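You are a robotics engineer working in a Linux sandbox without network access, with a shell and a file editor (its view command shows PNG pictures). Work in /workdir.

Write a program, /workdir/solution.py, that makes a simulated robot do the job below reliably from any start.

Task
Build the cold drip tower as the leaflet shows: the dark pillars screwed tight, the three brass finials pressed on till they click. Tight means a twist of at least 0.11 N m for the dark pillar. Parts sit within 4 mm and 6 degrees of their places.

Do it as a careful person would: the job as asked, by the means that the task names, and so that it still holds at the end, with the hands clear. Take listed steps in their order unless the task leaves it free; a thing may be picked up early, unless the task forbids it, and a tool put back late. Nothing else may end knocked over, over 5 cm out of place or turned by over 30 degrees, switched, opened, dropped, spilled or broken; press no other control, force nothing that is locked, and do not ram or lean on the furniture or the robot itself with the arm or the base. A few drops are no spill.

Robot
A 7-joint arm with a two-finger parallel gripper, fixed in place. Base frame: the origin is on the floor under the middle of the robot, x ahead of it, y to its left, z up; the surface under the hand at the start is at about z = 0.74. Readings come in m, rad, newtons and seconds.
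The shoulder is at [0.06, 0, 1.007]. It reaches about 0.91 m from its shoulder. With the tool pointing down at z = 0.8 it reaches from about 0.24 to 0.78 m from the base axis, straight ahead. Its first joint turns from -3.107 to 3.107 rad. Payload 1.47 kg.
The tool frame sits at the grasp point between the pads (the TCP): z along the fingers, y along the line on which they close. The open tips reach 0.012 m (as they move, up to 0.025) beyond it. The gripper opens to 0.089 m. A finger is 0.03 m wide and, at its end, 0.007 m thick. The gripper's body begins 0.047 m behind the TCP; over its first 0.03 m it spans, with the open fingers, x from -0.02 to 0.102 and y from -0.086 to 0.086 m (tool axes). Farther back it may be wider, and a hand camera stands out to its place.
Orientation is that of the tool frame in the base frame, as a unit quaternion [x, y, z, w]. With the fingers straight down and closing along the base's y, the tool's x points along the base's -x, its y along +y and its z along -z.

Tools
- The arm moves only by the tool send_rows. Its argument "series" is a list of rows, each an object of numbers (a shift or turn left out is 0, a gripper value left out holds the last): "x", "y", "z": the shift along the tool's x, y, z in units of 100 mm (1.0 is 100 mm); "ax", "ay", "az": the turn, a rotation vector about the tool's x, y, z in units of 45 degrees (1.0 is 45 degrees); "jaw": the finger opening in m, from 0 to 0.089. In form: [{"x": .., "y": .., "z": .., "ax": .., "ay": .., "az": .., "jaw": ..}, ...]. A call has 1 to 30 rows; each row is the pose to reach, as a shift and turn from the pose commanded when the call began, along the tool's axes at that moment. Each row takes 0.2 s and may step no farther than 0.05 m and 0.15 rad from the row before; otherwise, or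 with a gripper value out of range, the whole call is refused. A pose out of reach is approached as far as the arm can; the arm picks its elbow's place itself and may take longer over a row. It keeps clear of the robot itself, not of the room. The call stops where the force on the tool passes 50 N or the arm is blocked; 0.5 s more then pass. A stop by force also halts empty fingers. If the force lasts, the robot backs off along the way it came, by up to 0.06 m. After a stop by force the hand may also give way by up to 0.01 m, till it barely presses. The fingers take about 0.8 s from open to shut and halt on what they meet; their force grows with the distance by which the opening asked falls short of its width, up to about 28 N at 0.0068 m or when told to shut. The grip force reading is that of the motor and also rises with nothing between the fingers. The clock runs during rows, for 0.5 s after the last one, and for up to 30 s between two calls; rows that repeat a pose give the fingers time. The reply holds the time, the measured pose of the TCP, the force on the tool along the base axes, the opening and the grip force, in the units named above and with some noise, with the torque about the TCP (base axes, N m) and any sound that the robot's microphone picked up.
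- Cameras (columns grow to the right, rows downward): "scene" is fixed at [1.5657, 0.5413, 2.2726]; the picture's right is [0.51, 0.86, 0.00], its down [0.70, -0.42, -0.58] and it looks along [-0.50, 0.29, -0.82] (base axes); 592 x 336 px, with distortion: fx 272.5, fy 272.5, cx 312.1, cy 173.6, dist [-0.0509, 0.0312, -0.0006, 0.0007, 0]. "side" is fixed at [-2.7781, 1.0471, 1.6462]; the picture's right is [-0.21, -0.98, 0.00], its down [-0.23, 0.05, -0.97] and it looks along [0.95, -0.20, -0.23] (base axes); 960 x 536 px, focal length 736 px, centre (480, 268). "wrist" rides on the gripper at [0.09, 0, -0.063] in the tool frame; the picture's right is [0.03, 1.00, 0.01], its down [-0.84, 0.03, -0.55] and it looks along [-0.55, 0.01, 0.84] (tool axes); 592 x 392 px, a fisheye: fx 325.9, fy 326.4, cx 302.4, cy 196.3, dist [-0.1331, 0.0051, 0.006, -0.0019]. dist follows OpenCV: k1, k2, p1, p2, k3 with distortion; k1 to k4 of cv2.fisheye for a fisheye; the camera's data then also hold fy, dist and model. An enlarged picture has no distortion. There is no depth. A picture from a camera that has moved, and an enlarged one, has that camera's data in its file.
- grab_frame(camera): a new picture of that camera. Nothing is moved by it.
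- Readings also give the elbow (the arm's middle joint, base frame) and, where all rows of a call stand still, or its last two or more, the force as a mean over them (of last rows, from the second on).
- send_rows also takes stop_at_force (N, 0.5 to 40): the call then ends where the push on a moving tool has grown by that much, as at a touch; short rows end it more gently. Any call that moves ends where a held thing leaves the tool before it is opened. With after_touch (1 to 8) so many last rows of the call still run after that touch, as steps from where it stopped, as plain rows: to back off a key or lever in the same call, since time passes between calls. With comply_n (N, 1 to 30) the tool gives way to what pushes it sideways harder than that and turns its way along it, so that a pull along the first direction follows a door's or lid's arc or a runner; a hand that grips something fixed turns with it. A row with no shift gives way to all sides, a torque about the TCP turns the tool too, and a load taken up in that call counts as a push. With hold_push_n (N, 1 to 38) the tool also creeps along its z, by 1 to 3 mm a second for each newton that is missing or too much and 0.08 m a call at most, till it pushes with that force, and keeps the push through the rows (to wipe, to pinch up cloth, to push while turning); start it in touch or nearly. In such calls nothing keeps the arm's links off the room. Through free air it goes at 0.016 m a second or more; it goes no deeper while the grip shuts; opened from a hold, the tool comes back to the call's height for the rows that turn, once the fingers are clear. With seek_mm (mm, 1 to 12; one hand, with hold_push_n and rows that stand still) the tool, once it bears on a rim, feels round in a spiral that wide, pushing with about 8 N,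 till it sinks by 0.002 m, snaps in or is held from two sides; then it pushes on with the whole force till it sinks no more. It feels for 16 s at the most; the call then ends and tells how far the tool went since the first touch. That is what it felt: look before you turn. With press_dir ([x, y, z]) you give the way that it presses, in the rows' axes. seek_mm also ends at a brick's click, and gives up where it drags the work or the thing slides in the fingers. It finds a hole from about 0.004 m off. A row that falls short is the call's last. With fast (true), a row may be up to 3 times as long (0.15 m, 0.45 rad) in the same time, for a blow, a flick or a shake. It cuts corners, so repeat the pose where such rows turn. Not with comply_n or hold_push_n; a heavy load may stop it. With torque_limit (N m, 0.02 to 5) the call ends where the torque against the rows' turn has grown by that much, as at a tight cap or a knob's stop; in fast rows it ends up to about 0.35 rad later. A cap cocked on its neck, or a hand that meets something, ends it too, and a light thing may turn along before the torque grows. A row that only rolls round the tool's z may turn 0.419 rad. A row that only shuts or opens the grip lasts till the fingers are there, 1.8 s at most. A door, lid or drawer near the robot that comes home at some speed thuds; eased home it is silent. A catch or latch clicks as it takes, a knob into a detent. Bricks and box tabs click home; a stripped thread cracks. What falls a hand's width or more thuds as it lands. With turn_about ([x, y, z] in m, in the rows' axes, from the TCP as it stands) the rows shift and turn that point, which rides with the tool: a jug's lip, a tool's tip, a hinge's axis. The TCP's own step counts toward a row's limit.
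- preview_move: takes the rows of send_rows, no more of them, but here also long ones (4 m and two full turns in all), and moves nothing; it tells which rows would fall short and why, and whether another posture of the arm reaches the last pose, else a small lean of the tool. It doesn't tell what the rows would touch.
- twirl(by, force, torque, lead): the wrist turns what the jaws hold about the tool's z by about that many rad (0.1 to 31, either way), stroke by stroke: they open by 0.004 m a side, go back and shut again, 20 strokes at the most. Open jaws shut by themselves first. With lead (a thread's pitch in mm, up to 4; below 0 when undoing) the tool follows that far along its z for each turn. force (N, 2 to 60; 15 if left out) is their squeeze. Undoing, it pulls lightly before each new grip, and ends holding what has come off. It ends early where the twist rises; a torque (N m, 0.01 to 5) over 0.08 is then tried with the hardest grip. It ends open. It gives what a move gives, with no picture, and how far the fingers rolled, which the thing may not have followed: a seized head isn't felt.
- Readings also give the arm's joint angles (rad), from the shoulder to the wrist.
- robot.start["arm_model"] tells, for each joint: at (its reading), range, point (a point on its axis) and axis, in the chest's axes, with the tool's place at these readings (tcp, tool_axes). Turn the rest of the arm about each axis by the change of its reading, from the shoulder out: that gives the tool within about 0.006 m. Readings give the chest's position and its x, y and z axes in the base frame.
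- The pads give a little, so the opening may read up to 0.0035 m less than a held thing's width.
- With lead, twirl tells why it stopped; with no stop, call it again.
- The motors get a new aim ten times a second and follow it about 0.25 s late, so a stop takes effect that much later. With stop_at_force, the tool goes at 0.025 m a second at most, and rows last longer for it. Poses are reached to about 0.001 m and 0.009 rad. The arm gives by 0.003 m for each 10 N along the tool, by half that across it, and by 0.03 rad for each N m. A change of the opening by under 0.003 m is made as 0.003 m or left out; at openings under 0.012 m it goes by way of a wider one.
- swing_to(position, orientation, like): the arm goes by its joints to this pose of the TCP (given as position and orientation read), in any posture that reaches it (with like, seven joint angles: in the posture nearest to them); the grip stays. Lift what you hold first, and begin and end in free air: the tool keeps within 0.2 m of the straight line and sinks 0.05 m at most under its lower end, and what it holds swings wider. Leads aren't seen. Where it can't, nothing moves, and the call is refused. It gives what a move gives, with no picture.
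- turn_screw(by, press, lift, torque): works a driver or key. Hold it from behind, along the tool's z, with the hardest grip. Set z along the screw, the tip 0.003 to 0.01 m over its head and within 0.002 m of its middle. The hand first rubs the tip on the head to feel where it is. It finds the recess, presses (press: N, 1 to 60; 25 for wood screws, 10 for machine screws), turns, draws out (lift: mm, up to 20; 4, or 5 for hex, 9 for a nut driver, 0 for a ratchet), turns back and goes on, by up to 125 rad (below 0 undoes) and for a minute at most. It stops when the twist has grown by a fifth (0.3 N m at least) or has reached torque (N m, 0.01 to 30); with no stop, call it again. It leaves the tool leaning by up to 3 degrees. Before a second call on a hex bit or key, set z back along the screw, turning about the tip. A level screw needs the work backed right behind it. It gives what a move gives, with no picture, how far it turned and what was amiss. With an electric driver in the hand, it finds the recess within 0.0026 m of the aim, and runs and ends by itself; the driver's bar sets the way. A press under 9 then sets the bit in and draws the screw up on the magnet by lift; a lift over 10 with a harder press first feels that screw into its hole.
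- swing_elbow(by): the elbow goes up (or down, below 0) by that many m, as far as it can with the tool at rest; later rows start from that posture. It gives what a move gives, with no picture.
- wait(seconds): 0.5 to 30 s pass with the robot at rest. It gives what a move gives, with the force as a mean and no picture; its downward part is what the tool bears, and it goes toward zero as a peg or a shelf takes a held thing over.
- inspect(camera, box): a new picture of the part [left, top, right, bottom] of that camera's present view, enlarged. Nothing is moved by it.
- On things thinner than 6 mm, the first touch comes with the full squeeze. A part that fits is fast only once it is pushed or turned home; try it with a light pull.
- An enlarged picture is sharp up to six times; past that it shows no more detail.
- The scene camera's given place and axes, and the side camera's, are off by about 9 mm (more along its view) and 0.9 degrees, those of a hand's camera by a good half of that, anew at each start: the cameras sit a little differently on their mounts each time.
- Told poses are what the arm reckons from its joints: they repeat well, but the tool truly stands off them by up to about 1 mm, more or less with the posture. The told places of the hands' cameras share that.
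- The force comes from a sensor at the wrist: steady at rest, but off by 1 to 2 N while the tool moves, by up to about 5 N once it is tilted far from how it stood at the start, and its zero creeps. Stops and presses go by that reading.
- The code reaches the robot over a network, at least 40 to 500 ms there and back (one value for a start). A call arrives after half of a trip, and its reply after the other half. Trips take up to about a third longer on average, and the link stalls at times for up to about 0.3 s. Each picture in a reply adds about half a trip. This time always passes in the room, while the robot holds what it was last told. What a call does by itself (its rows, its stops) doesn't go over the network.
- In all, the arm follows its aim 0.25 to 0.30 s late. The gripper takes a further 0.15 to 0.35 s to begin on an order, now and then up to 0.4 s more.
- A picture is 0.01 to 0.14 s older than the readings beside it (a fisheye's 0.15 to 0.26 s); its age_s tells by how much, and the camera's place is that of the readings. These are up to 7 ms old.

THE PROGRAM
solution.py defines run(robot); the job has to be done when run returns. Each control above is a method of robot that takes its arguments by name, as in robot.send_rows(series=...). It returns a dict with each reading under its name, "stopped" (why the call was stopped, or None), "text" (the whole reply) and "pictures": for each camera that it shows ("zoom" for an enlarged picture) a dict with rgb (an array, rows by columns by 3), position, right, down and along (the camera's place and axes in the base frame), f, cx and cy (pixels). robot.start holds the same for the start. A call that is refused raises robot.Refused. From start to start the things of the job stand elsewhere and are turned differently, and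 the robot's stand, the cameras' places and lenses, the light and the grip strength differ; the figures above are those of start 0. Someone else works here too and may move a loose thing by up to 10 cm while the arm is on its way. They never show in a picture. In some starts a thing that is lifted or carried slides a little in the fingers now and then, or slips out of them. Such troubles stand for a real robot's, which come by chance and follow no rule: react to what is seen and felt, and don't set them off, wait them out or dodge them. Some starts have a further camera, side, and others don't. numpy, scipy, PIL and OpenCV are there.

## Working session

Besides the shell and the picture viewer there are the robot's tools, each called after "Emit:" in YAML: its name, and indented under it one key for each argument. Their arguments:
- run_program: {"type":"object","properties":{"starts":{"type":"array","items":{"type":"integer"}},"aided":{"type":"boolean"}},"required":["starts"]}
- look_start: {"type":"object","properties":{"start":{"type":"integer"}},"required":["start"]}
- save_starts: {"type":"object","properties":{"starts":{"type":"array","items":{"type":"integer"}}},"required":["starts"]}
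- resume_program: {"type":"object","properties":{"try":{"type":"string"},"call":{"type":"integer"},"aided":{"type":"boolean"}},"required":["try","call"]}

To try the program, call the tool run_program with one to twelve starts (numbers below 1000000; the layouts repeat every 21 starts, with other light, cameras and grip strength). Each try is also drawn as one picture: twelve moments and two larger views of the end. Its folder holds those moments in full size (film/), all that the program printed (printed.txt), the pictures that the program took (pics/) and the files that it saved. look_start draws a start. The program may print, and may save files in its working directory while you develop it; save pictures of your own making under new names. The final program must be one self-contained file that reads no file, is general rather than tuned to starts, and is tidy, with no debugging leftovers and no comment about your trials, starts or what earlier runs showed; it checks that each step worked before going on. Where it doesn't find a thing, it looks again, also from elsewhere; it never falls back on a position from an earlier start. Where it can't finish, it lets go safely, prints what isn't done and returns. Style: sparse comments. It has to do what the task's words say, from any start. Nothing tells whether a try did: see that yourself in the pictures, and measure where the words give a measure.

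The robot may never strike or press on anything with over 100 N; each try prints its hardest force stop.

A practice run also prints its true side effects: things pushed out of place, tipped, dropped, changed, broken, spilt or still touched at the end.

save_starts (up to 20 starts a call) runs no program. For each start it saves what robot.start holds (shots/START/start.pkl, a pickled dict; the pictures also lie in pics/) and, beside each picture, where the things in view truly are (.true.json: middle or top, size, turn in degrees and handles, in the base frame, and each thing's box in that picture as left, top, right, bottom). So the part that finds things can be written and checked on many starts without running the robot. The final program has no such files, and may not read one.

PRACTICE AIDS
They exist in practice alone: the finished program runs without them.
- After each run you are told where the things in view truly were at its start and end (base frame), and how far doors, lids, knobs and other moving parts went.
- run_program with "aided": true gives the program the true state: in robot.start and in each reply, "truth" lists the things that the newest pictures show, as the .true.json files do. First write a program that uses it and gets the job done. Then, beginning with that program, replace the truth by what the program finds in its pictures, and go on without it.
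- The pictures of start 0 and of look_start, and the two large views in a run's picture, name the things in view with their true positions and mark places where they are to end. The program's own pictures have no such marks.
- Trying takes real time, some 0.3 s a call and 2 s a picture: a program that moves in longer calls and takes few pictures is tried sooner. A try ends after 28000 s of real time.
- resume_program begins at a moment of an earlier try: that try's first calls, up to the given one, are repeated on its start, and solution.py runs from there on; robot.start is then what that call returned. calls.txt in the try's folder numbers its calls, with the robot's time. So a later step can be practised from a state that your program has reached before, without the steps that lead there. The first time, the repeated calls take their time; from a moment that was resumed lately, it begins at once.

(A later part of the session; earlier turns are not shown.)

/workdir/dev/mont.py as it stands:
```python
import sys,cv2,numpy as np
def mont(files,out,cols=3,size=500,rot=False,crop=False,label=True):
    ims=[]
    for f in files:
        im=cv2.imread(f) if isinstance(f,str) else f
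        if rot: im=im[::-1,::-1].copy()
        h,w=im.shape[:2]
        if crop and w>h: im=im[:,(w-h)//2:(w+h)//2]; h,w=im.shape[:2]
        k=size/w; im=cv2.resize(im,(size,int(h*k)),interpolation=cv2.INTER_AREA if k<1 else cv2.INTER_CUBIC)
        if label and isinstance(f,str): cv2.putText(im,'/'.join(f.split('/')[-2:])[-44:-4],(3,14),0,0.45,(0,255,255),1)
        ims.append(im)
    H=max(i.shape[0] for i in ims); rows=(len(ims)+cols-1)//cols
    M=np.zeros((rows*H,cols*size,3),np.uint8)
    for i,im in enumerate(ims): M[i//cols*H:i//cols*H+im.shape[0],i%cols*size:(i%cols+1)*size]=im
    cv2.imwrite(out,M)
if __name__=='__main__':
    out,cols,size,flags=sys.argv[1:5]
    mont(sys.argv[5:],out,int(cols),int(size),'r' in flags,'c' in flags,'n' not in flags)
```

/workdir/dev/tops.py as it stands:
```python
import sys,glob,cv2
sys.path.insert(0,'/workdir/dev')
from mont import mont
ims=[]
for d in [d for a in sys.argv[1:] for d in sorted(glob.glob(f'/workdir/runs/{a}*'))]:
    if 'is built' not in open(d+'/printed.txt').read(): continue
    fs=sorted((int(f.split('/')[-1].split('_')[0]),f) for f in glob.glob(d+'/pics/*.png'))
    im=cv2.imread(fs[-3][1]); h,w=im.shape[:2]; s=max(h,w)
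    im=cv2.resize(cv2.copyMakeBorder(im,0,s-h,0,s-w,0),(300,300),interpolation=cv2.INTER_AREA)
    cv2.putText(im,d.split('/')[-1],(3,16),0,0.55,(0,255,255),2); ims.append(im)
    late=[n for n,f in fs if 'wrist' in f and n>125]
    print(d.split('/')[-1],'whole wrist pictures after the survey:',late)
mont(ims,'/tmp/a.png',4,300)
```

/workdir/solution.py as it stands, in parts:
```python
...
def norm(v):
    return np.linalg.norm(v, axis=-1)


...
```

View /tmp/a.png

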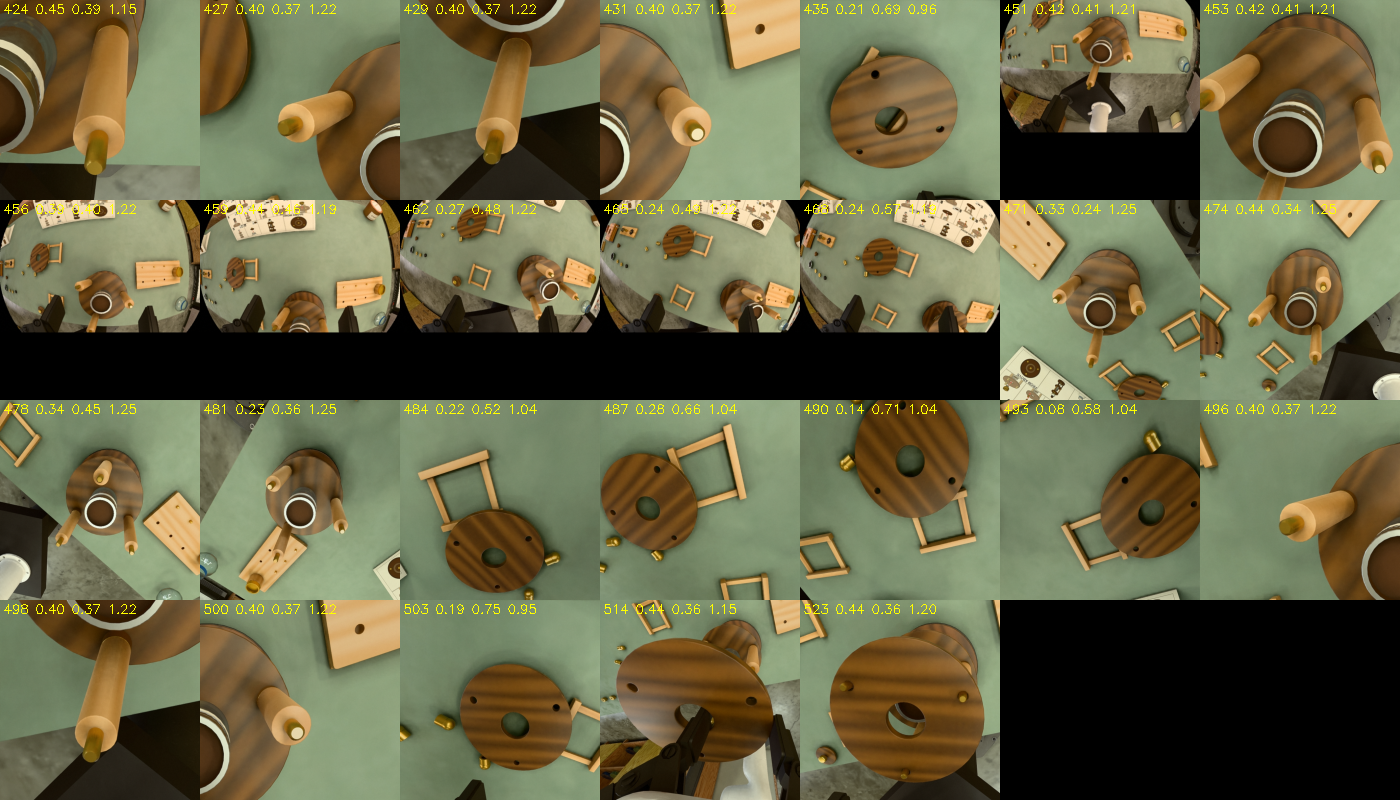

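```bash
cd /workdir && python3 - <<'E'
import glob,re,collections,numpy as np
N=collections.Counter(); S=collections.defaultdict(list); L=collections.Counter()
for d in sorted(glob.glob('runs/0[2-5]*')):
    try: t=open(d+'/log.txt').read(); src=open(d+'/solution.py').read()
    except: continue
    if '_DROP=0\n' not in src and '_DROP' in src: continue
    for m in re.finditer(r'  held \d+ (\w+) ([\d.]+) foot moved (\[.*?\]) turned (\[.*?\])',t):
        v=np.array(eval(m[3])); N[m[1]]+=1
        if np.linalg.norm(v)>3: S[m[1]].append(int(np.linalg.norm(v)))
    for m in re.finditer(r'SLIP \d+ (\w+)',t): L[m[1]]+=1
    ls=t.split('\n')
    for i,l in enumerate(ls):
        if 'SLIP' in l and 'shelf' in l:
            print(d[5:],l.strip())
            for k in [x for x in ls[i-7:i] if x.startswith('#')][-4:]:
                m=re.match(r'#(\d+) (\d+)s (\S+) (\S+).*p(\[.*?\]) F(\[.*?\]).* w([\d.]+) q\[.*?\] ?(.*)',k); print('    ',m[2],m[3].split('>')[-1],m[4],'z',eval(m[5])[2],'w',m[7],m[8][:50])
for k in N: print(k,N[k],'slid',S[k],'slipped',L[k])
E
```

```text
026_start18 SLIP 328 shelf h 80 d 182 w 24
     806 feel 5 z 773.0 w 77.7 
     808 grip 2 z 773.2 w 63.2 
     810 feel 7 z 802.6 w 63.2 
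     812 travel 9 z 853.1 w 24.4 stopped in row 5: the held thing left the tool; th
026_start4 SLIP 308 shelf h 349 d 196 w 14
     774 grip 2 z 770.7 w 69.3 
     776 feel 7 z 800.6 w 69.3 
     780 travel 8 z 808.2 w 69.3 
     783 travel 25 z 1106.0 w 13.5 heard: thud stopped in row 13: the held thing left
029_start7 SLIP 167 shelf h 46 d 342 w 54
     490 settle 21 z 789.8 w 80.0 
     492 feel 5 z 774.9 w 80.0 
     494 grip 2 z 775.1 w 64.8 
     496 feel 7 z 804.6 w 54.1 stopped in row 7: the held thing left the tool; th
035_start53 SLIP 225 shelf h 249 d 8 w 50
     567 grip 2 z 774.5 w 70.4 
     569 feel 7 z 804.6 w 70.4 
     572 travel 10 z 877.2 w 70.4 
     576 travel 20 z 1006.1 w 49.9 stopped in row 16: the held thing left the tool; t
035_start53 SLIP 482 shelf h 190 d 4 w 0
     993 rest 1 z 978.0 w 70.4 
     997 travel 14 z 968.7 w 70.4 
     998 rest 1 z 968.7 w 70.4 
     1001 settle 9 z 946.2 w 0.0 stopped in row 6: the held thing left the tool; th
036_start53 SLIP 225 shelf h 249 d 8 w 0
     569 grip 2 z 774.5 w 70.4 
     571 feel 8 z 803.8 w 70.4 
     575 travel 10 z 877.0 w 70.4 
     579 travel 20 z 1006.9 w 0.0 stopped in row 16: the held thing left the tool; t
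038_start49 SLIP 393 shelf h 327 d 1 w 30
     824 grip 2 z 773.3 w 63.7 
     826 feel 8 z 802.7 w 63.7 
     830 travel 14 z 938.4 w 63.7 
     835 travel 18 z 1086.0 w 29.5 stopped in row 18: the held thing left the tool; t
039_start63 SLIP 424 shelf h 41 d 265 w 44
     857 settle 22 z 790.1 w 79.6 
     859 feel 5 z 775.5 w 79.6 
     861 grip 2 z 775.9 w 63.2 
     863 feel 7 z 801.9 w 43.6 stopped in row 6: the held thing left the tool; th
039_start65 SLIP 231 shelf h 242 d 2 w 22
     571 grip 2 z 777.6 w 68.0 
     573 feel 7 z 807.4 w 68.0 
     575 travel 6 z 833.5 w 68.0 
     579 travel 19 z 1006.6 w 22.3 stopped in row 16: the held thing left the tool; t
039_start65 SLIP 581 shelf h 22 d 233 w 37
     1131 settle 21 z 795.9 w 84.1 
     1133 feel 5 z 780.8 w 84.1 
     1135 grip 2 z 781.0 w 67.7 
     1137 feel 8 z 801.2 w 36.7 stopped in row 5: the held thing left the tool; th
040_start63 SLIP 235 shelf h 65 d 176 w 43
     651 feel 5 z 777.1 w 79.6 
     653 grip 2 z 777.4 w 63.2 
     655 feel 7 z 806.9 w 63.2 
     658 travel 7 z 828.1 w 42.8 stopped in row 7: the held thing left the tool; th
040_start67 SLIP 431 shelf h 148 d 197 w 11
     932 grip 2 z 771.4 w 69.2 
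     934 feel 7 z 801.4 w 69.2 
     937 travel 8 z 813.3 w 69.2 
     939 travel 26 z 905.4 w 11.2 stopped in row 4: the held thing left the tool; th
043_start74 SLIP 388 shelf h 397 d 1 w 0
     997 grip 2 z 776.0 w 70.5 
     1000 feel 7 z 805.7 w 70.5 
     1003 travel 9 z 912.0 w 70.5 
     1010 travel 25 z 1155.0 w 0.0 stopped in row 23: the held thing left the tool; t
044_start90 SLIP 240 shelf h 63 d 181 w 52
     584 feel 5 z 788.5 w 78.0 
     586 grip 2 z 788.8 w 63.2 
     589 feel 8 z 818.2 w 63.2 
     591 travel 9 z 850.7 w 51.5 stopped in row 5: the held thing left the tool; th
dark 315 slid [32, 34, 35, 31, 20, 30, 29, 15, 16, 28, 10, 10, 3, 14, 3] slipped 2
carafe 78 slid [8, 3, 7] slipped 1
shelf 172 slid [4, 8, 5, 4, 3, 6] slipped 14
tube 78 slid [6, 4] slipped 2
basket 75 slid [7] slipped 4
pale 275 slid [12, 16, 22, 13, 19, 31, 15, 20, 12] slipped 2
finial 300 slid [19, 5, 42, 19, 17, 16, 35] slipped 10
cup 98 slid [3, 42, 31, 5, 3, 5] slipped 5
globe 81 slid [4] slipped 2
cover 96 slid [3, 3, 9] slipped 3
```

Emit:
run_program:
  starts: [131,132,133,134,135,136,137]
  aided: false

```text
start 131: the program ran to its end; ended at 1636 s after 687 calls; force stops 0; side effects: none; picture: runs/055_start131/film.png
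truly, at the start (base frame, m): tower base middle [0.441, 0.398, 0.754], turned -36.0 degrees; glass carafe middle [0.081, 0.667, 0.782], turned 51.0 degrees; round shelf middle [0.169, 0.45, 0.757], turned -130.0 degrees; round shelf middle [0.298, 0.607, 0.757], turned 1.0 degrees; glass tube middle [0.49, 0.009, 0.778], turned 147.0 degrees; coffee basket middle [0.358, 0.225, 0.771], turned 121.0 degrees; pale pillar middle [0.543, 0.19, 0.829], turned -169.0 degrees; pale pillar middle [0.573, 0.169, 0.829], turned -137.0 degrees; pale pillar middle [0.653, 0.112, 0.829], turned 64.0 degrees; brass drip cup middle [0.695, 0.077, 0.785], turned 117.0 degrees; glass globe middle [0.64, 0.453, 0.787], turned 54.0 degrees; globe cover middle [-0.03, 0.697, 0.753], turned -144.0 degrees; dark pillar middle [0.507, 0.125, 0.815], turned 53.0 degrees; dark pillar middle [0.56, 0.103, 0.815], turned -51.0 degrees; dark pillar middle [0.613, 0.08, 0.815], turned -96.0 degrees; brass finial middle [-0.007, 0.525, 0.746], turned 154.0 degrees
truly, at the end (base frame, m): tower base middle [0.441, 0.398, 0.754], turned -36.0 degrees; glass carafe middle [0.441, 0.398, 0.809], turned 6.0 degrees; round shelf middle [0.441, 0.399, 1.007], turned -156.0 degrees; round shelf middle [0.441, 0.398, 0.873], turned -36.0 degrees; glass tube middle [0.441, 0.399, 0.907], turned -163.0 degrees; coffee basket middle [0.441, 0.399, 0.924], turned 144.0 degrees; pale pillar middle [0.378, 0.405, 0.95], turned -88.0 degrees; pale pillar middle [0.466, 0.34, 0.95], turned -117.0 degrees; pale pillar middle [0.478, 0.449, 0.95], turned 99.0 degrees; brass drip cup middle [0.44, 0.398, 1.003], turned 155.0 degrees; glass globe middle [0.44, 0.398, 1.064], turned 57.0 degrees; globe cover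 middle [0.44, 0.397, 1.121], turned 160.0 degrees; dark pillar middle [0.466, 0.34, 0.822], turned -109.0 degrees; dark pillar middle [0.378, 0.405, 0.823], turned 136.0 degrees; dark pillar middle [0.479, 0.449, 0.823], turned 102.0 degrees; brass finial middle [0.378, 0.405, 1.024], turned -140.0 degrees
The tower is built.

start 132: the program ran to its end; ended at 1602 s after 789 calls; force stops 0; side effects: none; picture: runs/055_start132/film.png
truly, at the start (base frame, m): tower base middle [0.361, 0.442, 0.762], turned -8.0 degrees; glass carafe middle [0.535, 0.06, 0.788], turned -112.0 degrees; round shelf middle [0.054, 0.451, 0.765], turned 84.0 degrees; round shelf middle [0.198, 0.595, 0.764], turned 9.0 degrees; glass tube middle [0.152, 0.303, 0.785], turned -23.0 degrees; coffee basket middle [0.43, 0.163, 0.778], turned -35.0 degrees; pale pillar middle [0.578, 0.368, 0.834], turned -121.0 degrees; pale pillar middle [0.618, 0.324, 0.834], turned 134.0 degrees; pale pillar middle [0.657, 0.272, 0.834], turned -6.0 degrees; brass drip cup middle [0.674, 0.215, 0.791], turned -77.0 degrees; glass globe middle [-0.151, 0.582, 0.793], turned -27.0 degrees; globe cover middle [-0.025, 0.76, 0.761], turned 102.0 degrees; dark pillar middle [0.542, 0.348, 0.82], turned -10.0 degrees; dark pillar middle [0.575, 0.303, 0.82], turned -125.0 degrees; dark pillar middle [0.608, 0.258, 0.82], turned 177.0 degrees; brass finial middle [0.074, 0.721, 0.754], turned 92.0 degrees
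truly, at the end (base frame, m): tower base middle [0.361, 0.441, 0.762], turned -9.0 degrees; glass carafe middle [0.361, 0.441, 0.814], turned -43.0 degrees; round shelf middle [0.361, 0.441, 0.876], turned 111.0 degrees; round shelf middle [0.361, 0.441, 1.006], turned -9.0 degrees; glass tube middle [0.362, 0.442, 0.909], turned -33.0 degrees; coffee basket middle [0.362, 0.441, 0.925], turned -7.0 degrees; pale pillar middle [0.304, 0.419, 0.951], turned -81.0 degrees; pale pillar middle [0.409, 0.403, 0.951], turned 154.0 degrees; pale pillar middle [0.371, 0.502, 0.951], turned 50.0 degrees; brass drip cup middle [0.361, 0.44, 1.002], turned -51.0 degrees; glass globe middle [0.361, 0.44, 1.061], turned -81.0 degrees; globe cover middle [0.362, 0.441, 1.117], turned 57.0 degrees; dark pillar middle [0.37, 0.502, 0.828], turned -126.0 degrees; dark pillar middle [0.304, 0.419, 0.828], turned 70.0 degrees; dark pillar middle [0.408, 0.403, 0.828], turned 30.0 degrees; brass finial middle [0.371, 0.502, 1.022], turned -152.0 degrees
The tower is built.

start 133: the program ran to its end; ended at 1889 s after 934 calls; force stops 0; side effects: none; picture: runs/055_start133/film.png
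truly, at the start (base frame, m): tower base middle [0.548, -0.189, 0.753], turned 84.0 degrees; glass carafe middle [0.396, -0.403, 0.78], turned 84.0 degrees; round shelf middle [0.391, 0.115, 0.755], turned -123.0 degrees; round shelf middle [0.574, 0.075, 0.755], turned -49.0 degrees; glass tube middle [0.332, -0.095, 0.777], turned -175.0 degrees; coffee basket middle [0.29, -0.223, 0.77], turned 54.0 degrees; pale pillar middle [0.537, -0.355, 0.828], turned 170.0 degrees; pale pillar middle [0.553, -0.385, 0.828], turned 72.0 degrees; pale pillar middle [0.58, -0.478, 0.828], turned 34.0 degrees; brass drip cup middle [0.563, -0.545, 0.783], turned -87.0 degrees; glass globe middle [0.438, 0.255, 0.786], turned -112.0 degrees; globe cover middle [0.623, 0.352, 0.752], turned 18.0 degrees; dark pillar middle [0.491, -0.365, 0.813], turned -29.0 degrees; dark pillar middle [0.504, -0.421, 0.813], turned 46.0 degrees; dark pillar middle [0.518, -0.477, 0.813], turned -108.0 degrees; brass finial middle [0.313, 0.261, 0.745], turned -16.0 degrees
truly, at the end (base frame, m): tower base middle [0.548, -0.189, 0.753], turned 84.0 degrees; glass carafe middle [0.547, -0.189, 0.807], turned 124.0 degrees; round shelf middle [0.548, -0.189, 0.871], turned -156.0 degrees; round shelf middle [0.575, 0.075, 0.755], turned -48.0 degrees; glass tube middle [0.548, -0.189, 0.905], turned -175.0 degrees; coffee basket middle [0.548, -0.189, 0.922], turned 75.0 degrees; pale pillar middle [0.573, -0.246, 0.948], turned -160.0 degrees; pale pillar middle [0.643, -0.181, 0.746], turned -169.0 degrees; pale pillar middle [0.485, -0.182, 0.948], turned 54.0 degrees; brass drip cup middle [0.563, -0.545, 0.783], turned -87.0 degrees; glass globe middle [0.438, 0.255, 0.786], turned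 -112.0 degrees; globe cover middle [0.623, 0.352, 0.752], turned 18.0 degrees; dark pillar middle [0.585, -0.138, 0.821], turned 22.0 degrees; dark pillar middle [0.485, -0.183, 0.821], turned 165.0 degrees; dark pillar middle [0.574, -0.247, 0.821], turned -55.0 degrees; brass finial middle [0.313, 0.261, 0.745], turned -16.0 degrees
Stopped: the pale pillar cannot be gripped where it is. Not done: pale pillar, round shelf, brass finial, brass finial, brass finial, brass drip cup, glass globe, globe cover.

start 134: the program ran to its end; ended at 1643 s after 737 calls; force stops 0; side effects: none; picture: runs/055_start134/film.png
truly, at the start (base frame, m): tower base middle [0.468, 0.266, 0.763], turned -77.0 degrees; glass carafe middle [0.573, -0.098, 0.793], turned -122.0 degrees; round shelf middle [0.193, 0.403, 0.764], turned 149.0 degrees; round shelf middle [0.37, 0.496, 0.764], turned -26.0 degrees; glass tube middle [0.257, 0.204, 0.789], turned -111.0 degrees; coffee basket middle [0.399, 0.052, 0.781], turned 35.0 degrees; pale pillar middle [0.588, 0.198, 0.844], turned 108.0 degrees; pale pillar middle [0.613, 0.111, 0.844], turned -51.0 degrees; pale pillar middle [0.682, 0.098, 0.844], turned -173.0 degrees; brass drip cup middle [0.702, 0.004, 0.796], turned 90.0 degrees; glass globe middle [0.061, 0.481, 0.798], turned -24.0 degrees; globe cover middle [0.204, 0.727, 0.762], turned 169.0 degrees; dark pillar middle [0.537, 0.132, 0.828], turned -125.0 degrees; dark pillar middle [0.58, 0.087, 0.828], turned 176.0 degrees; dark pillar middle [0.623, 0.043, 0.828], turned -134.0 degrees; brass finial middle [0.205, 0.607, 0.755], turned 85.0 degrees
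truly, at the end (base frame, m): tower base middle [0.467, 0.266, 0.763], turned -77.0 degrees; glass carafe middle [0.467, 0.266, 0.822], turned -99.0 degrees; round shelf middle [0.467, 0.266, 1.035], turned 43.0 degrees; round shelf middle [0.467, 0.267, 0.891], turned -77.0 degrees; glass tube middle [0.466, 0.266, 0.927], turned -131.0 degrees; coffee basket middle [0.467, 0.266, 0.945], turned 40.0 degrees; pale pillar middle [0.448, 0.201, 0.974], turned 128.0 degrees; pale pillar middle [0.533, 0.282, 0.974], turned -31.0 degrees; pale pillar middle [0.421, 0.316, 0.974], turned -144.0 degrees; brass drip cup middle [0.468, 0.267, 1.031], turned 120.0 degrees; glass globe middle [0.468, 0.267, 1.096], turned -85.0 degrees; globe cover middle [0.468, 0.266, 1.158], turned 120.0 degrees; dark pillar middle [0.421, 0.316, 0.837], turned -160.0 degrees; dark pillar middle [0.534, 0.282, 0.837], turned 119.0 degrees; dark pillar middle [0.448, 0.201, 0.837], turned -143.0 degrees; brass finial middle [0.533, 0.282, 1.053], turned -95.0 degrees
The tower is built.

start 135: the program ran to its end; ended at 1390 s after 622 calls; force stops 0; side effects: none; picture: runs/055_start135/film.png
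truly, at the start (base frame, m): tower base middle [0.564, -0.13, 0.749], turned -166.0 degrees; glass carafe middle [0.276, 0.372, 0.775], turned 47.0 degrees; round shelf middle [0.349, 0.17, 0.751], turned 9.0 degrees; round shelf middle [0.56, 0.19, 0.746], turned -46.0 degrees; glass tube middle [0.356, -0.168, 0.772], turned -10.0 degrees; coffee basket middle [0.418, -0.434, 0.765], turned 13.0 degrees; pale pillar middle [0.659, -0.256, 0.821], turned -174.0 degrees; pale pillar middle [0.657, -0.311, 0.821], turned -153.0 degrees; pale pillar middle [0.642, -0.377, 0.821], turned -168.0 degrees; brass drip cup middle [0.623, -0.444, 0.778], turned -68.0 degrees; glass globe middle [0.425, -0.251, 0.78], turned 45.0 degrees; globe cover middle [0.463, 0.428, 0.748], turned -108.0 degrees; dark pillar middle [0.62, -0.256, 0.807], turned 172.0 degrees; dark pillar middle [0.612, -0.311, 0.807], turned -175.0 degrees; dark pillar middle [0.605, -0.366, 0.807], turned 177.0 degrees; brass finial middle [0.286, 0.251, 0.741], turned 69.0 degrees
truly, at the end (base frame, m): tower base middle [0.564, -0.131, 0.749], turned -167.0 degrees; glass carafe middle [0.564, -0.131, 0.801], turned -33.0 degrees; round shelf middle [0.563, -0.131, 0.864], turned -47.0 degrees; round shelf middle [0.564, -0.132, 0.994], turned -47.0 degrees; glass tube middle [0.563, -0.132, 0.897], turned 0.0 degrees; coffee basket middle [0.563, -0.131, 0.913], turned 50.0 degrees; pale pillar middle [0.578, -0.191, 0.938], turned -174.0 degrees; pale pillar middle [0.505, -0.113, 0.938], turned -113.0 degrees; pale pillar middle [0.609, -0.089, 0.938], turned -128.0 degrees; brass drip cup middle [0.565, -0.132, 0.99], turned -48.0 degrees; glass globe middle [0.564, -0.132, 1.049],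 turned 62.0 degrees; globe cover middle [0.564, -0.132, 1.105], turned -173.0 degrees; dark pillar middle [0.609, -0.089, 0.815], turned -14.0 degrees; dark pillar middle [0.505, -0.113, 0.815], turned -17.0 degrees; dark pillar middle [0.578, -0.191, 0.815], turned 24.0 degrees; brass finial middle [0.505, -0.113, 1.01], turned 176.0 degrees
The tower is built.

start 136: the program ran to its end; ended at 1372 s after 618 calls; force stops 0; side effects: none; picture: runs/055_start136/film.png
truly, at the start (base frame, m): tower base middle [0.486, 0.025, 0.768], turned 165.0 degrees; glass carafe middle [0.349, -0.411, 0.798], turned 170.0 degrees; round shelf middle [0.34, 0.27, 0.768], turned -104.0 degrees; round shelf middle [0.549, 0.277, 0.768], turned -38.0 degrees; glass tube middle [0.301, 0.471, 0.794], turned -130.0 degrees; coffee basket middle [0.309, -0.289, 0.786], turned 64.0 degrees; pale pillar middle [0.573, -0.12, 0.85], turned -147.0 degrees; pale pillar middle [0.57, -0.176, 0.85], turned -88.0 degrees; pale pillar middle [0.593, -0.252, 0.85], turned 137.0 degrees; brass drip cup middle [0.614, -0.33, 0.801], turned 9.0 degrees; glass globe middle [0.421, -0.219, 0.804], turned 17.0 degrees; globe cover middle [0.452, 0.522, 0.767], turned 24.0 degrees; dark pillar middle [0.509, -0.144, 0.834], turned 111.0 degrees; dark pillar middle [0.531, -0.204, 0.834], turned -61.0 degrees; dark pillar middle [0.554, -0.263, 0.834], turned -78.0 degrees; brass finial middle [0.489, 0.437, 0.759], turned 168.0 degrees
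truly, at the end (base frame, m): tower base middle [0.484, 0.025, 0.768], turned 165.0 degrees; glass carafe middle [0.484, 0.025, 0.827], turned -120.0 degrees; round shelf middle [0.484, 0.026, 1.046], turned 165.0 degrees; round shelf middle [0.484, 0.026, 0.898], turned -75.0 degrees; glass tube middle [0.484, 0.026, 0.936], turned 169.0 degrees; coffee basket middle [0.485, 0.026, 0.954], turned 119.0 degrees; pale pillar middle [0.466, -0.042, 0.983], turned -147.0 degrees; pale pillar middle [0.552, 0.043, 0.983], turned -18.0 degrees; pale pillar middle [0.435, 0.075, 0.983], turned 177.0 degrees; brass drip cup middle [0.484, 0.027, 1.042], turned 38.0 degrees; glass globe middle [0.484, 0.026, 1.109], turned 48.0 degrees; globe cover middle [0.484, 0.025, 1.172], turned -20.0 degrees; dark pillar middle [0.552, 0.043, 0.843], turned -78.0 degrees; dark pillar middle [0.436, 0.075, 0.843], turned 99.0 degrees; dark pillar middle [0.466, -0.042, 0.843], turned 62.0 degrees; brass finial middle [0.466, -0.042, 1.064], turned 160.0 degrees
The tower is built.

start 137: the program ran to its end; ended at 1666 s after 794 calls; force stops 0; side effects: none; picture: runs/055_start137/film.png
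truly, at the start (base frame, m): tower base middle [0.566, -0.137, 0.754], turned 113.0 degrees; glass carafe middle [0.361, -0.426, 0.785], turned 58.0 degrees; round shelf middle [0.411, 0.156, 0.755], turned 75.0 degrees; round shelf middle [0.597, 0.115, 0.754], turned -52.0 degrees; glass tube middle [0.362, 0.373, 0.781], turned 6.0 degrees; coffee basket middle [0.341, -0.054, 0.773], turned 6.0 degrees; pale pillar middle [0.633, -0.305, 0.837], turned -41.0 degrees; pale pillar middle [0.63, -0.347, 0.837], turned 69.0 degrees; pale pillar middle [0.597, -0.412, 0.837], turned -106.0 degrees; brass drip cup middle [0.537, -0.499, 0.788], turned 101.0 degrees; glass globe middle [0.369, -0.222, 0.791], turned -5.0 degrees; globe cover middle [0.467, 0.306, 0.753], turned -98.0 degrees; dark pillar middle [0.567, -0.286, 0.822], turned 32.0 degrees; dark pillar middle [0.549, -0.347, 0.822], turned 71.0 degrees; dark pillar middle [0.53, -0.408, 0.822], turned 38.0 degrees; brass finial middle [0.709, 0.369, 0.746], turned 158.0 degrees
truly, at the end (base frame, m): tower base middle [0.565, -0.137, 0.754], turned 112.0 degrees; glass carafe middle [0.564, -0.137, 0.815], turned 68.0 degrees; round shelf middle [0.565, -0.137, 0.886], turned -8.0 degrees; round shelf middle [0.565, -0.137, 1.035], turned -128.0 degrees; glass tube middle [0.564, -0.137, 0.924], turned -65.0 degrees; coffee basket middle [0.565, -0.137, 0.943], turned -14.0 degrees; pale pillar middle [0.574, -0.067, 0.972], turned 39.0 degrees; pale pillar middle [0.499, -0.164, 0.972], turned 82.0 degrees; pale pillar middle [0.62, -0.18, 0.972], turned -66.0 degrees; brass drip cup middle [0.564, -0.138, 1.031], turned 131.0 degrees; glass globe middle [0.564, -0.138, 1.099], turned -170.0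 degrees; globe cover middle [0.564, -0.138, 1.163], turned -153.0 degrees; dark pillar middle [0.574, -0.067, 0.83], turned 21.0 degrees; dark pillar middle [0.5, -0.164, 0.83], turned 147.0 degrees; dark pillar middle [0.62, -0.18, 0.83], turned 75.0 degrees; brass finial middle [0.574, -0.067, 1.054], turned 91.0 degrees
The tower is built.
```

```bash
cd /workdir && python3 dev/tops.py 054 055
```

```text
054_start124 whole wrist pictures after the survey: []
054_start125 whole wrist pictures after the survey: [167]
054_start126 whole wrist pictures after the survey: [451, 456, 459, 462, 465, 468]
054_start127 whole wrist pictures after the survey: []
054_start128 whole wrist pictures after the survey: []
054_start129 whole wrist pictures after the survey: [309]
054_start130 whole wrist pictures after the survey: [265, 272, 275, 278, 281, 284, 314, 337, 344, 347, 350, 353, 356, 684, 691, 694, 697, 700, 703]
055_start131 whole wrist pictures after the survey: [476, 484, 487, 490, 494, 497]
055_start132 whole wrist pictures after the survey: [475, 551, 583, 656, 664, 667, 670, 673, 676, 714]
055_start134 whole wrist pictures after the survey: [293, 299, 302, 305, 308, 311, 576, 584, 587, 590, 593, 596]
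055_start135 whole wrist pictures after the survey: []
055_start136 whole wrist pictures after the survey: []
055_start137 whole wrist pictures after the survey: [476, 485, 488, 491, 494, 497, 528, 536, 539, 542, 545, 548, 734, 742, 745, 748, 751, 754]
```

View /tmp/a.png

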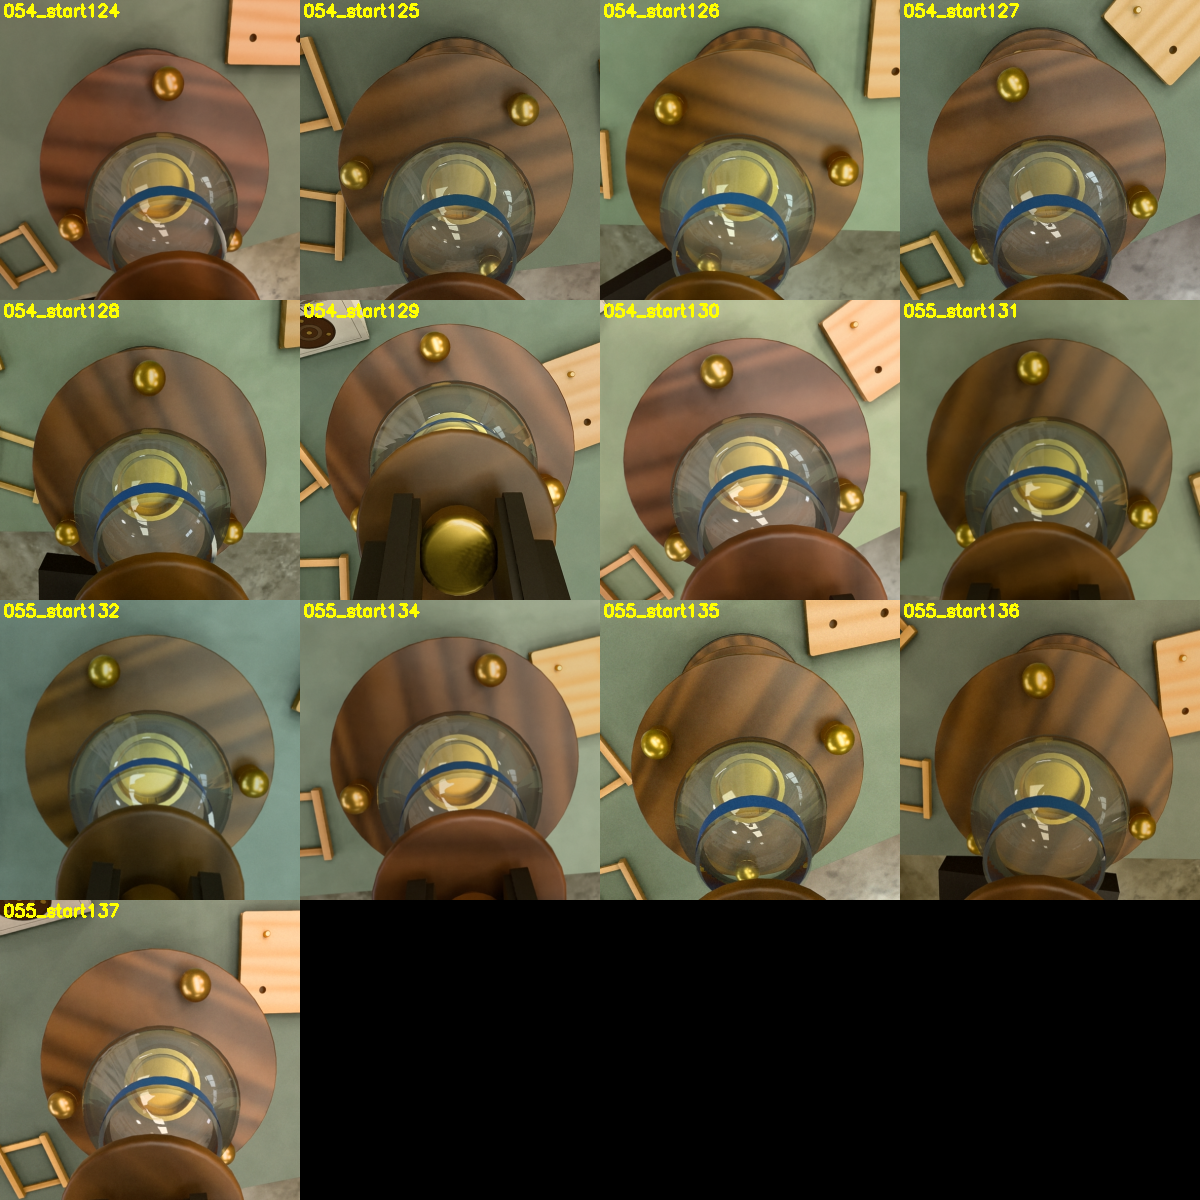

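```bash
cd /workdir && cat src/*.py | diff - solution.py && echo same; ls runs | tail -20; cat dev/upic.py; cat dev/tops.py; ls runs/055_start133 runs/055_start133/pics | head -80; cat runs/055_start133/printed.txt
```

```text
same
050_start121
050_start122
050_start123
051_start119
052_start119
053_start119
054_start124
054_start125
054_start126
054_start127
054_start128
054_start129
054_start130
055_start131
055_start132
055_start133
055_start134
055_start135
055_start136
055_start137
import sys,glob,json,cv2
sys.path.insert(0,'/workdir/dev')
from mont import mont
# upic.py run first last cols size : the program's own pictures of an unaided try
r,a,b,cols,size=sys.argv[1],*map(int,sys.argv[2:6])
fs=sorted((int(f.split('/')[-1].split('_')[0]),f) for f in glob.glob(f'/workdir/runs/{r}/pics/*.png'))
ims=[]
for n,f in fs:
    if a<=n<=b:
        im=cv2.imread(f); h,w=im.shape[:2]; s=max(h,w)
        im=cv2.resize(cv2.copyMakeBorder(im,0,s-h,0,s-w,0),(size,size),interpolation=cv2.INTER_AREA)
        j=json.load(open(f[:-3]+'json'))
        cv2.putText(im,f"{n} "+' '.join(f'{x:.2f}' for x in j['position']),(3,13),0,0.42,(0,255,255),1); ims.append(im)
print(len(ims)); mont(ims,'/tmp/a.png',cols,size)
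import sys,glob,cv2
sys.path.insert(0,'/workdir/dev')
from mont import mont
ims=[]
for d in [d for a in sys.argv[1:] for d in sorted(glob.glob(f'/workdir/runs/{a}*'))]:
    if 'is built' not in open(d+'/printed.txt').read(): continue
    fs=sorted((int(f.split('/')[-1].split('_')[0]),f) for f in glob.glob(d+'/pics/*.png'))
    im=cv2.imread(fs[-3][1]); h,w=im.shape[:2]; s=max(h,w)
    im=cv2.resize(cv2.copyMakeBorder(im,0,s-h,0,s-w,0),(300,300),interpolation=cv2.INTER_AREA)
    cv2.putText(im,d.split('/')[-1],(3,16),0,0.55,(0,255,255),2); ims.append(im)
    late=[n for n,f in fs if 'wrist' in f and n>125]
    print(d.split('/')[-1],'whole wrist pictures after the survey:',late)
mont(ims,'/tmp/a.png',4,300)
runs/055_start133:
calls.txt
film
film.png
pics
printed.txt
solution.py

runs/055_start133/pics:
000_scene.json
000_scene.png
000_side.json
000_side.png
000_wrist.json
000_wrist.png
007_wrist.json
007_wrist.png
011_wrist.json
011_wrist.png
015_wrist.json
015_wrist.png
018_wrist.json
018_wrist.png
022_wrist.json
022_wrist.png
026_wrist.json
026_wrist.png
029_wrist.json
029_wrist.png
033_wrist.json
033_wrist.png
036_wrist.json
036_wrist.png
040_wrist.json
040_wrist.png
047_zoom.json
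047_zoom.png
050_zoom.json
050_zoom.png
054_zoom.json
054_zoom.png
058_zoom.json
058_zoom.png
062_zoom.json
062_zoom.png
066_zoom.json
066_zoom.png
070_wrist.json
070_wrist.png
073_wrist.json
073_wrist.png
077_wrist.json
077_wrist.png
080_wrist.json
080_wrist.png
084_wrist.json
084_wrist.png
088_wrist.json
088_wrist.png
091_wrist.json
091_wrist.png
095_wrist.json
095_wrist.png
098_wrist.json
098_wrist.png
102_wrist.json
102_wrist.png
106_zoom.json
106_zoom.png
109_zoom.json
109_zoom.png
114_zoom.json
114_zoom.png
118_zoom.json
118_zoom.png
123_zoom.json
123_zoom.png
127_zoom.json
127_zoom.png
130_zoom.json
Stopped: the pale pillar cannot be gripped where it is. Not done: pale pillar, round shelf, brass finial, brass finial, brass finial, brass drip cup, glass globe, globe cover.
```

```bash
cd /workdir && ls runs/055_start133/pics/*.png | xargs -n1 basename | sort -n | tail -50 | tr '\n' ' '; echo; wc -l runs/055_start133/calls.txt; tail -75 runs/055_start133/calls.txt | cut -c1-200
```

```text
806_zoom.png 811_wrist.png 813_zoom.png 815_zoom.png 818_zoom.png 824_zoom.png 828_zoom.png 832_zoom.png 838_wrist.png 840_zoom.png 842_zoom.png 845_zoom.png 850_zoom.png 855_zoom.png 859_zoom.png 864_wrist.png 866_zoom.png 868_zoom.png 871_zoom.png 876_zoom.png 881_zoom.png 885_zoom.png 891_wrist.png 893_zoom.png 895_zoom.png 898_zoom.png 903_zoom.png 907_zoom.png 911_zoom.png 916_wrist.png 918_zoom.png 920_zoom.png 923_zoom.png 928_zoom.png 933_zoom.png 937_zoom.png 943_wrist.png 945_zoom.png 947_zoom.png 950_zoom.png 955_zoom.png 959_zoom.png 963_zoom.png 968_wrist.png 970_zoom.png 972_zoom.png 976_zoom.png 981_zoom.png 985_zoom.png 989_zoom.png 
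934 runs/055_start133/calls.txt
860 1756.3 s send_rows
861 1756.6 s grab_frame
862 1757.9 s send_rows
863 1758.2 s inspect
864 1759.6 s send_rows
865 1759.9 s inspect
866 1764.2 s swing_to
867 1765.2 s send_rows
868 1765.4 s inspect
869 1767.4 s swing_to
870 1769.2 s swing_to
871 1770.5 s send_rows
872 1771.6 s send_rows
873 1771.8 s inspect
874 1773.3 s send_rows
875 1776.7 s swing_to
876 1778.1 s send_rows
877 1779.1 s send_rows
878 1779.3 s inspect
879 1780.8 s send_rows
880 1783.6 s swing_to
881 1784.6 s send_rows
882 1784.9 s inspect
883 1796.0 s send_rows
884 1797.6 s send_rows
885 1801.2 s swing_to
886 1802.2 s send_rows
887 1802.5 s grab_frame
888 1803.9 s send_rows
889 1804.2 s inspect
890 1805.6 s send_rows
891 1805.8 s inspect
892 1810.2 s swing_to
893 1811.2 s send_rows
894 1811.6 s inspect
895 1813.5 s swing_to
896 1815.2 s swing_to
897 1816.6 s send_rows
898 1817.6 s send_rows
899 1817.8 s inspect
900 1819.6 s send_rows
901 1822.9 s swing_to
902 1824.0 s send_rows
903 1824.3 s inspect
904 1825.8 s send_rows
905 1828.5 s swing_to
906 1829.5 s send_rows
907 1829.8 s inspect
908 1840.8 s send_rows
909 1842.4 s send_rows
910 1845.9 s swing_to
911 1847.0 s send_rows
912 1847.3 s grab_frame
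913 1848.7 s send_rows
914 1849.0 s inspect
915 1850.3 s send_rows
916 1850.6 s inspect
917 1852.3 s send_rows
918 1856.0 s swing_to
919 1857.0 s send_rows
920 1857.2 s inspect
921 1859.1 s swing_to
922 1860.7 s swing_to
923 1862.2 s send_rows
924 1863.2 s send_rows
925 1863.4 s inspect
926 1865.2 s send_rows
927 1868.5 s swing_to
928 1869.5 s send_rows
929 1870.0 s inspect
930 1871.5 s send_rows
931 1874.1 s swing_to
932 1875.1 s send_rows
933 1875.4 s inspect
934 1888.8 s swing_to
```

View /workdir/runs/055_start133/film.png

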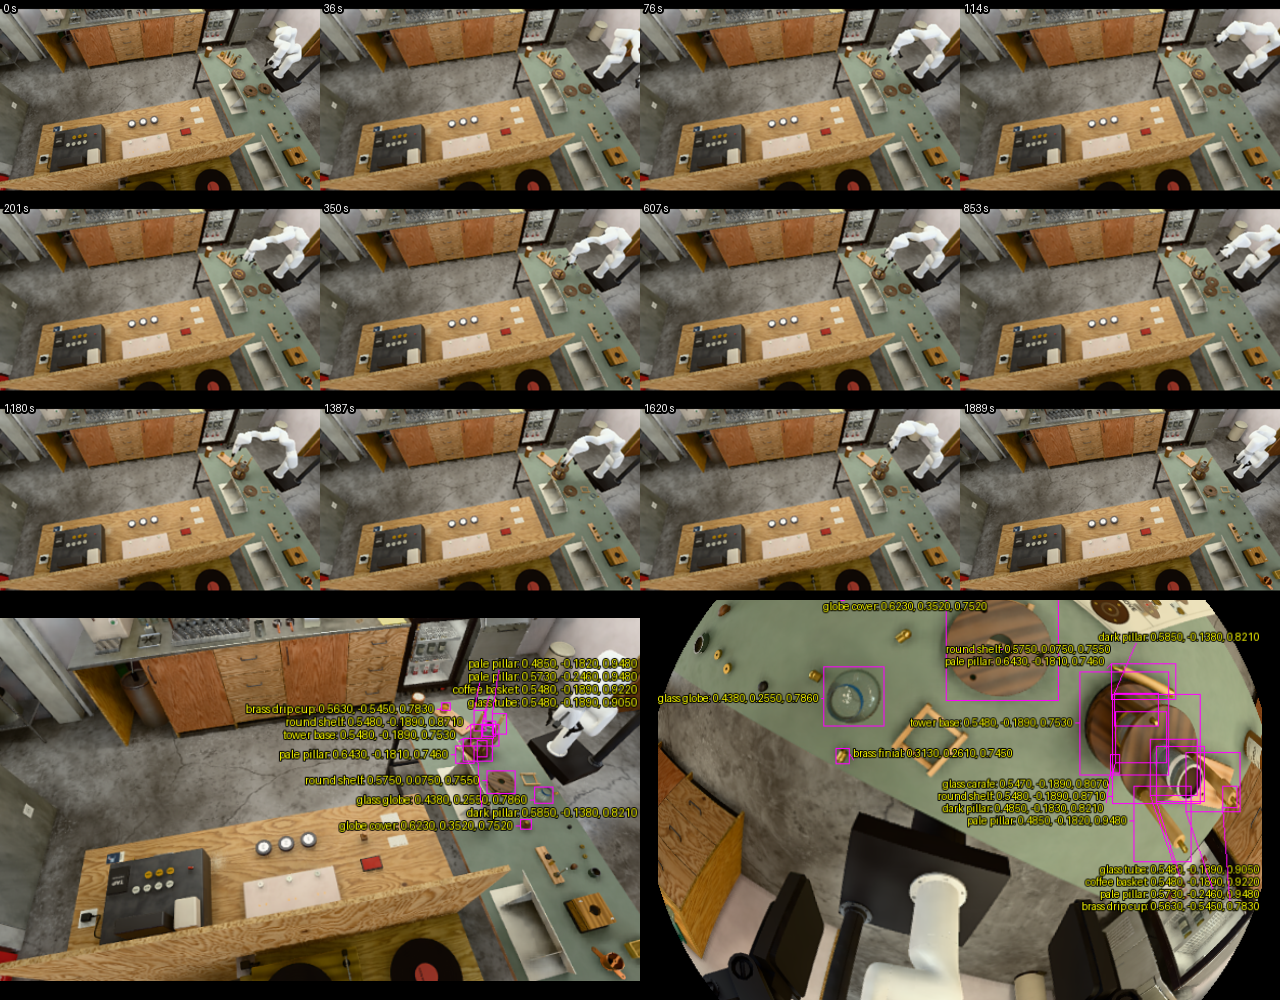

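```bash
cd /workdir && ls runs/055_start133/pics/*.png | xargs -n1 basename | sort -n | awk -F_ '$1>640 && $1<812' | tr '\n' ' '; python3 dev/upic.py 055_start133 730 835 6 220
```

```text
641_zoom.png 644_zoom.png 649_zoom.png 654_zoom.png 658_zoom.png 662_zoom.png 667_zoom.png 671_zoom.png 675_zoom.png 680_wrist.png 682_zoom.png 684_zoom.png 687_zoom.png 692_zoom.png 697_zoom.png 701_zoom.png 707_wrist.png 709_zoom.png 711_zoom.png 714_zoom.png 719_zoom.png 724_zoom.png 728_zoom.png 733_wrist.png 735_zoom.png 737_zoom.png 740_zoom.png 745_zoom.png 750_zoom.png 754_zoom.png 759_wrist.png 761_zoom.png 763_zoom.png 766_zoom.png 771_zoom.png 776_zoom.png 780_zoom.png 785_wrist.png 787_zoom.png 789_zoom.png 793_zoom.png 798_zoom.png 802_zoom.png 806_zoom.png 811_wrist.png 28
```

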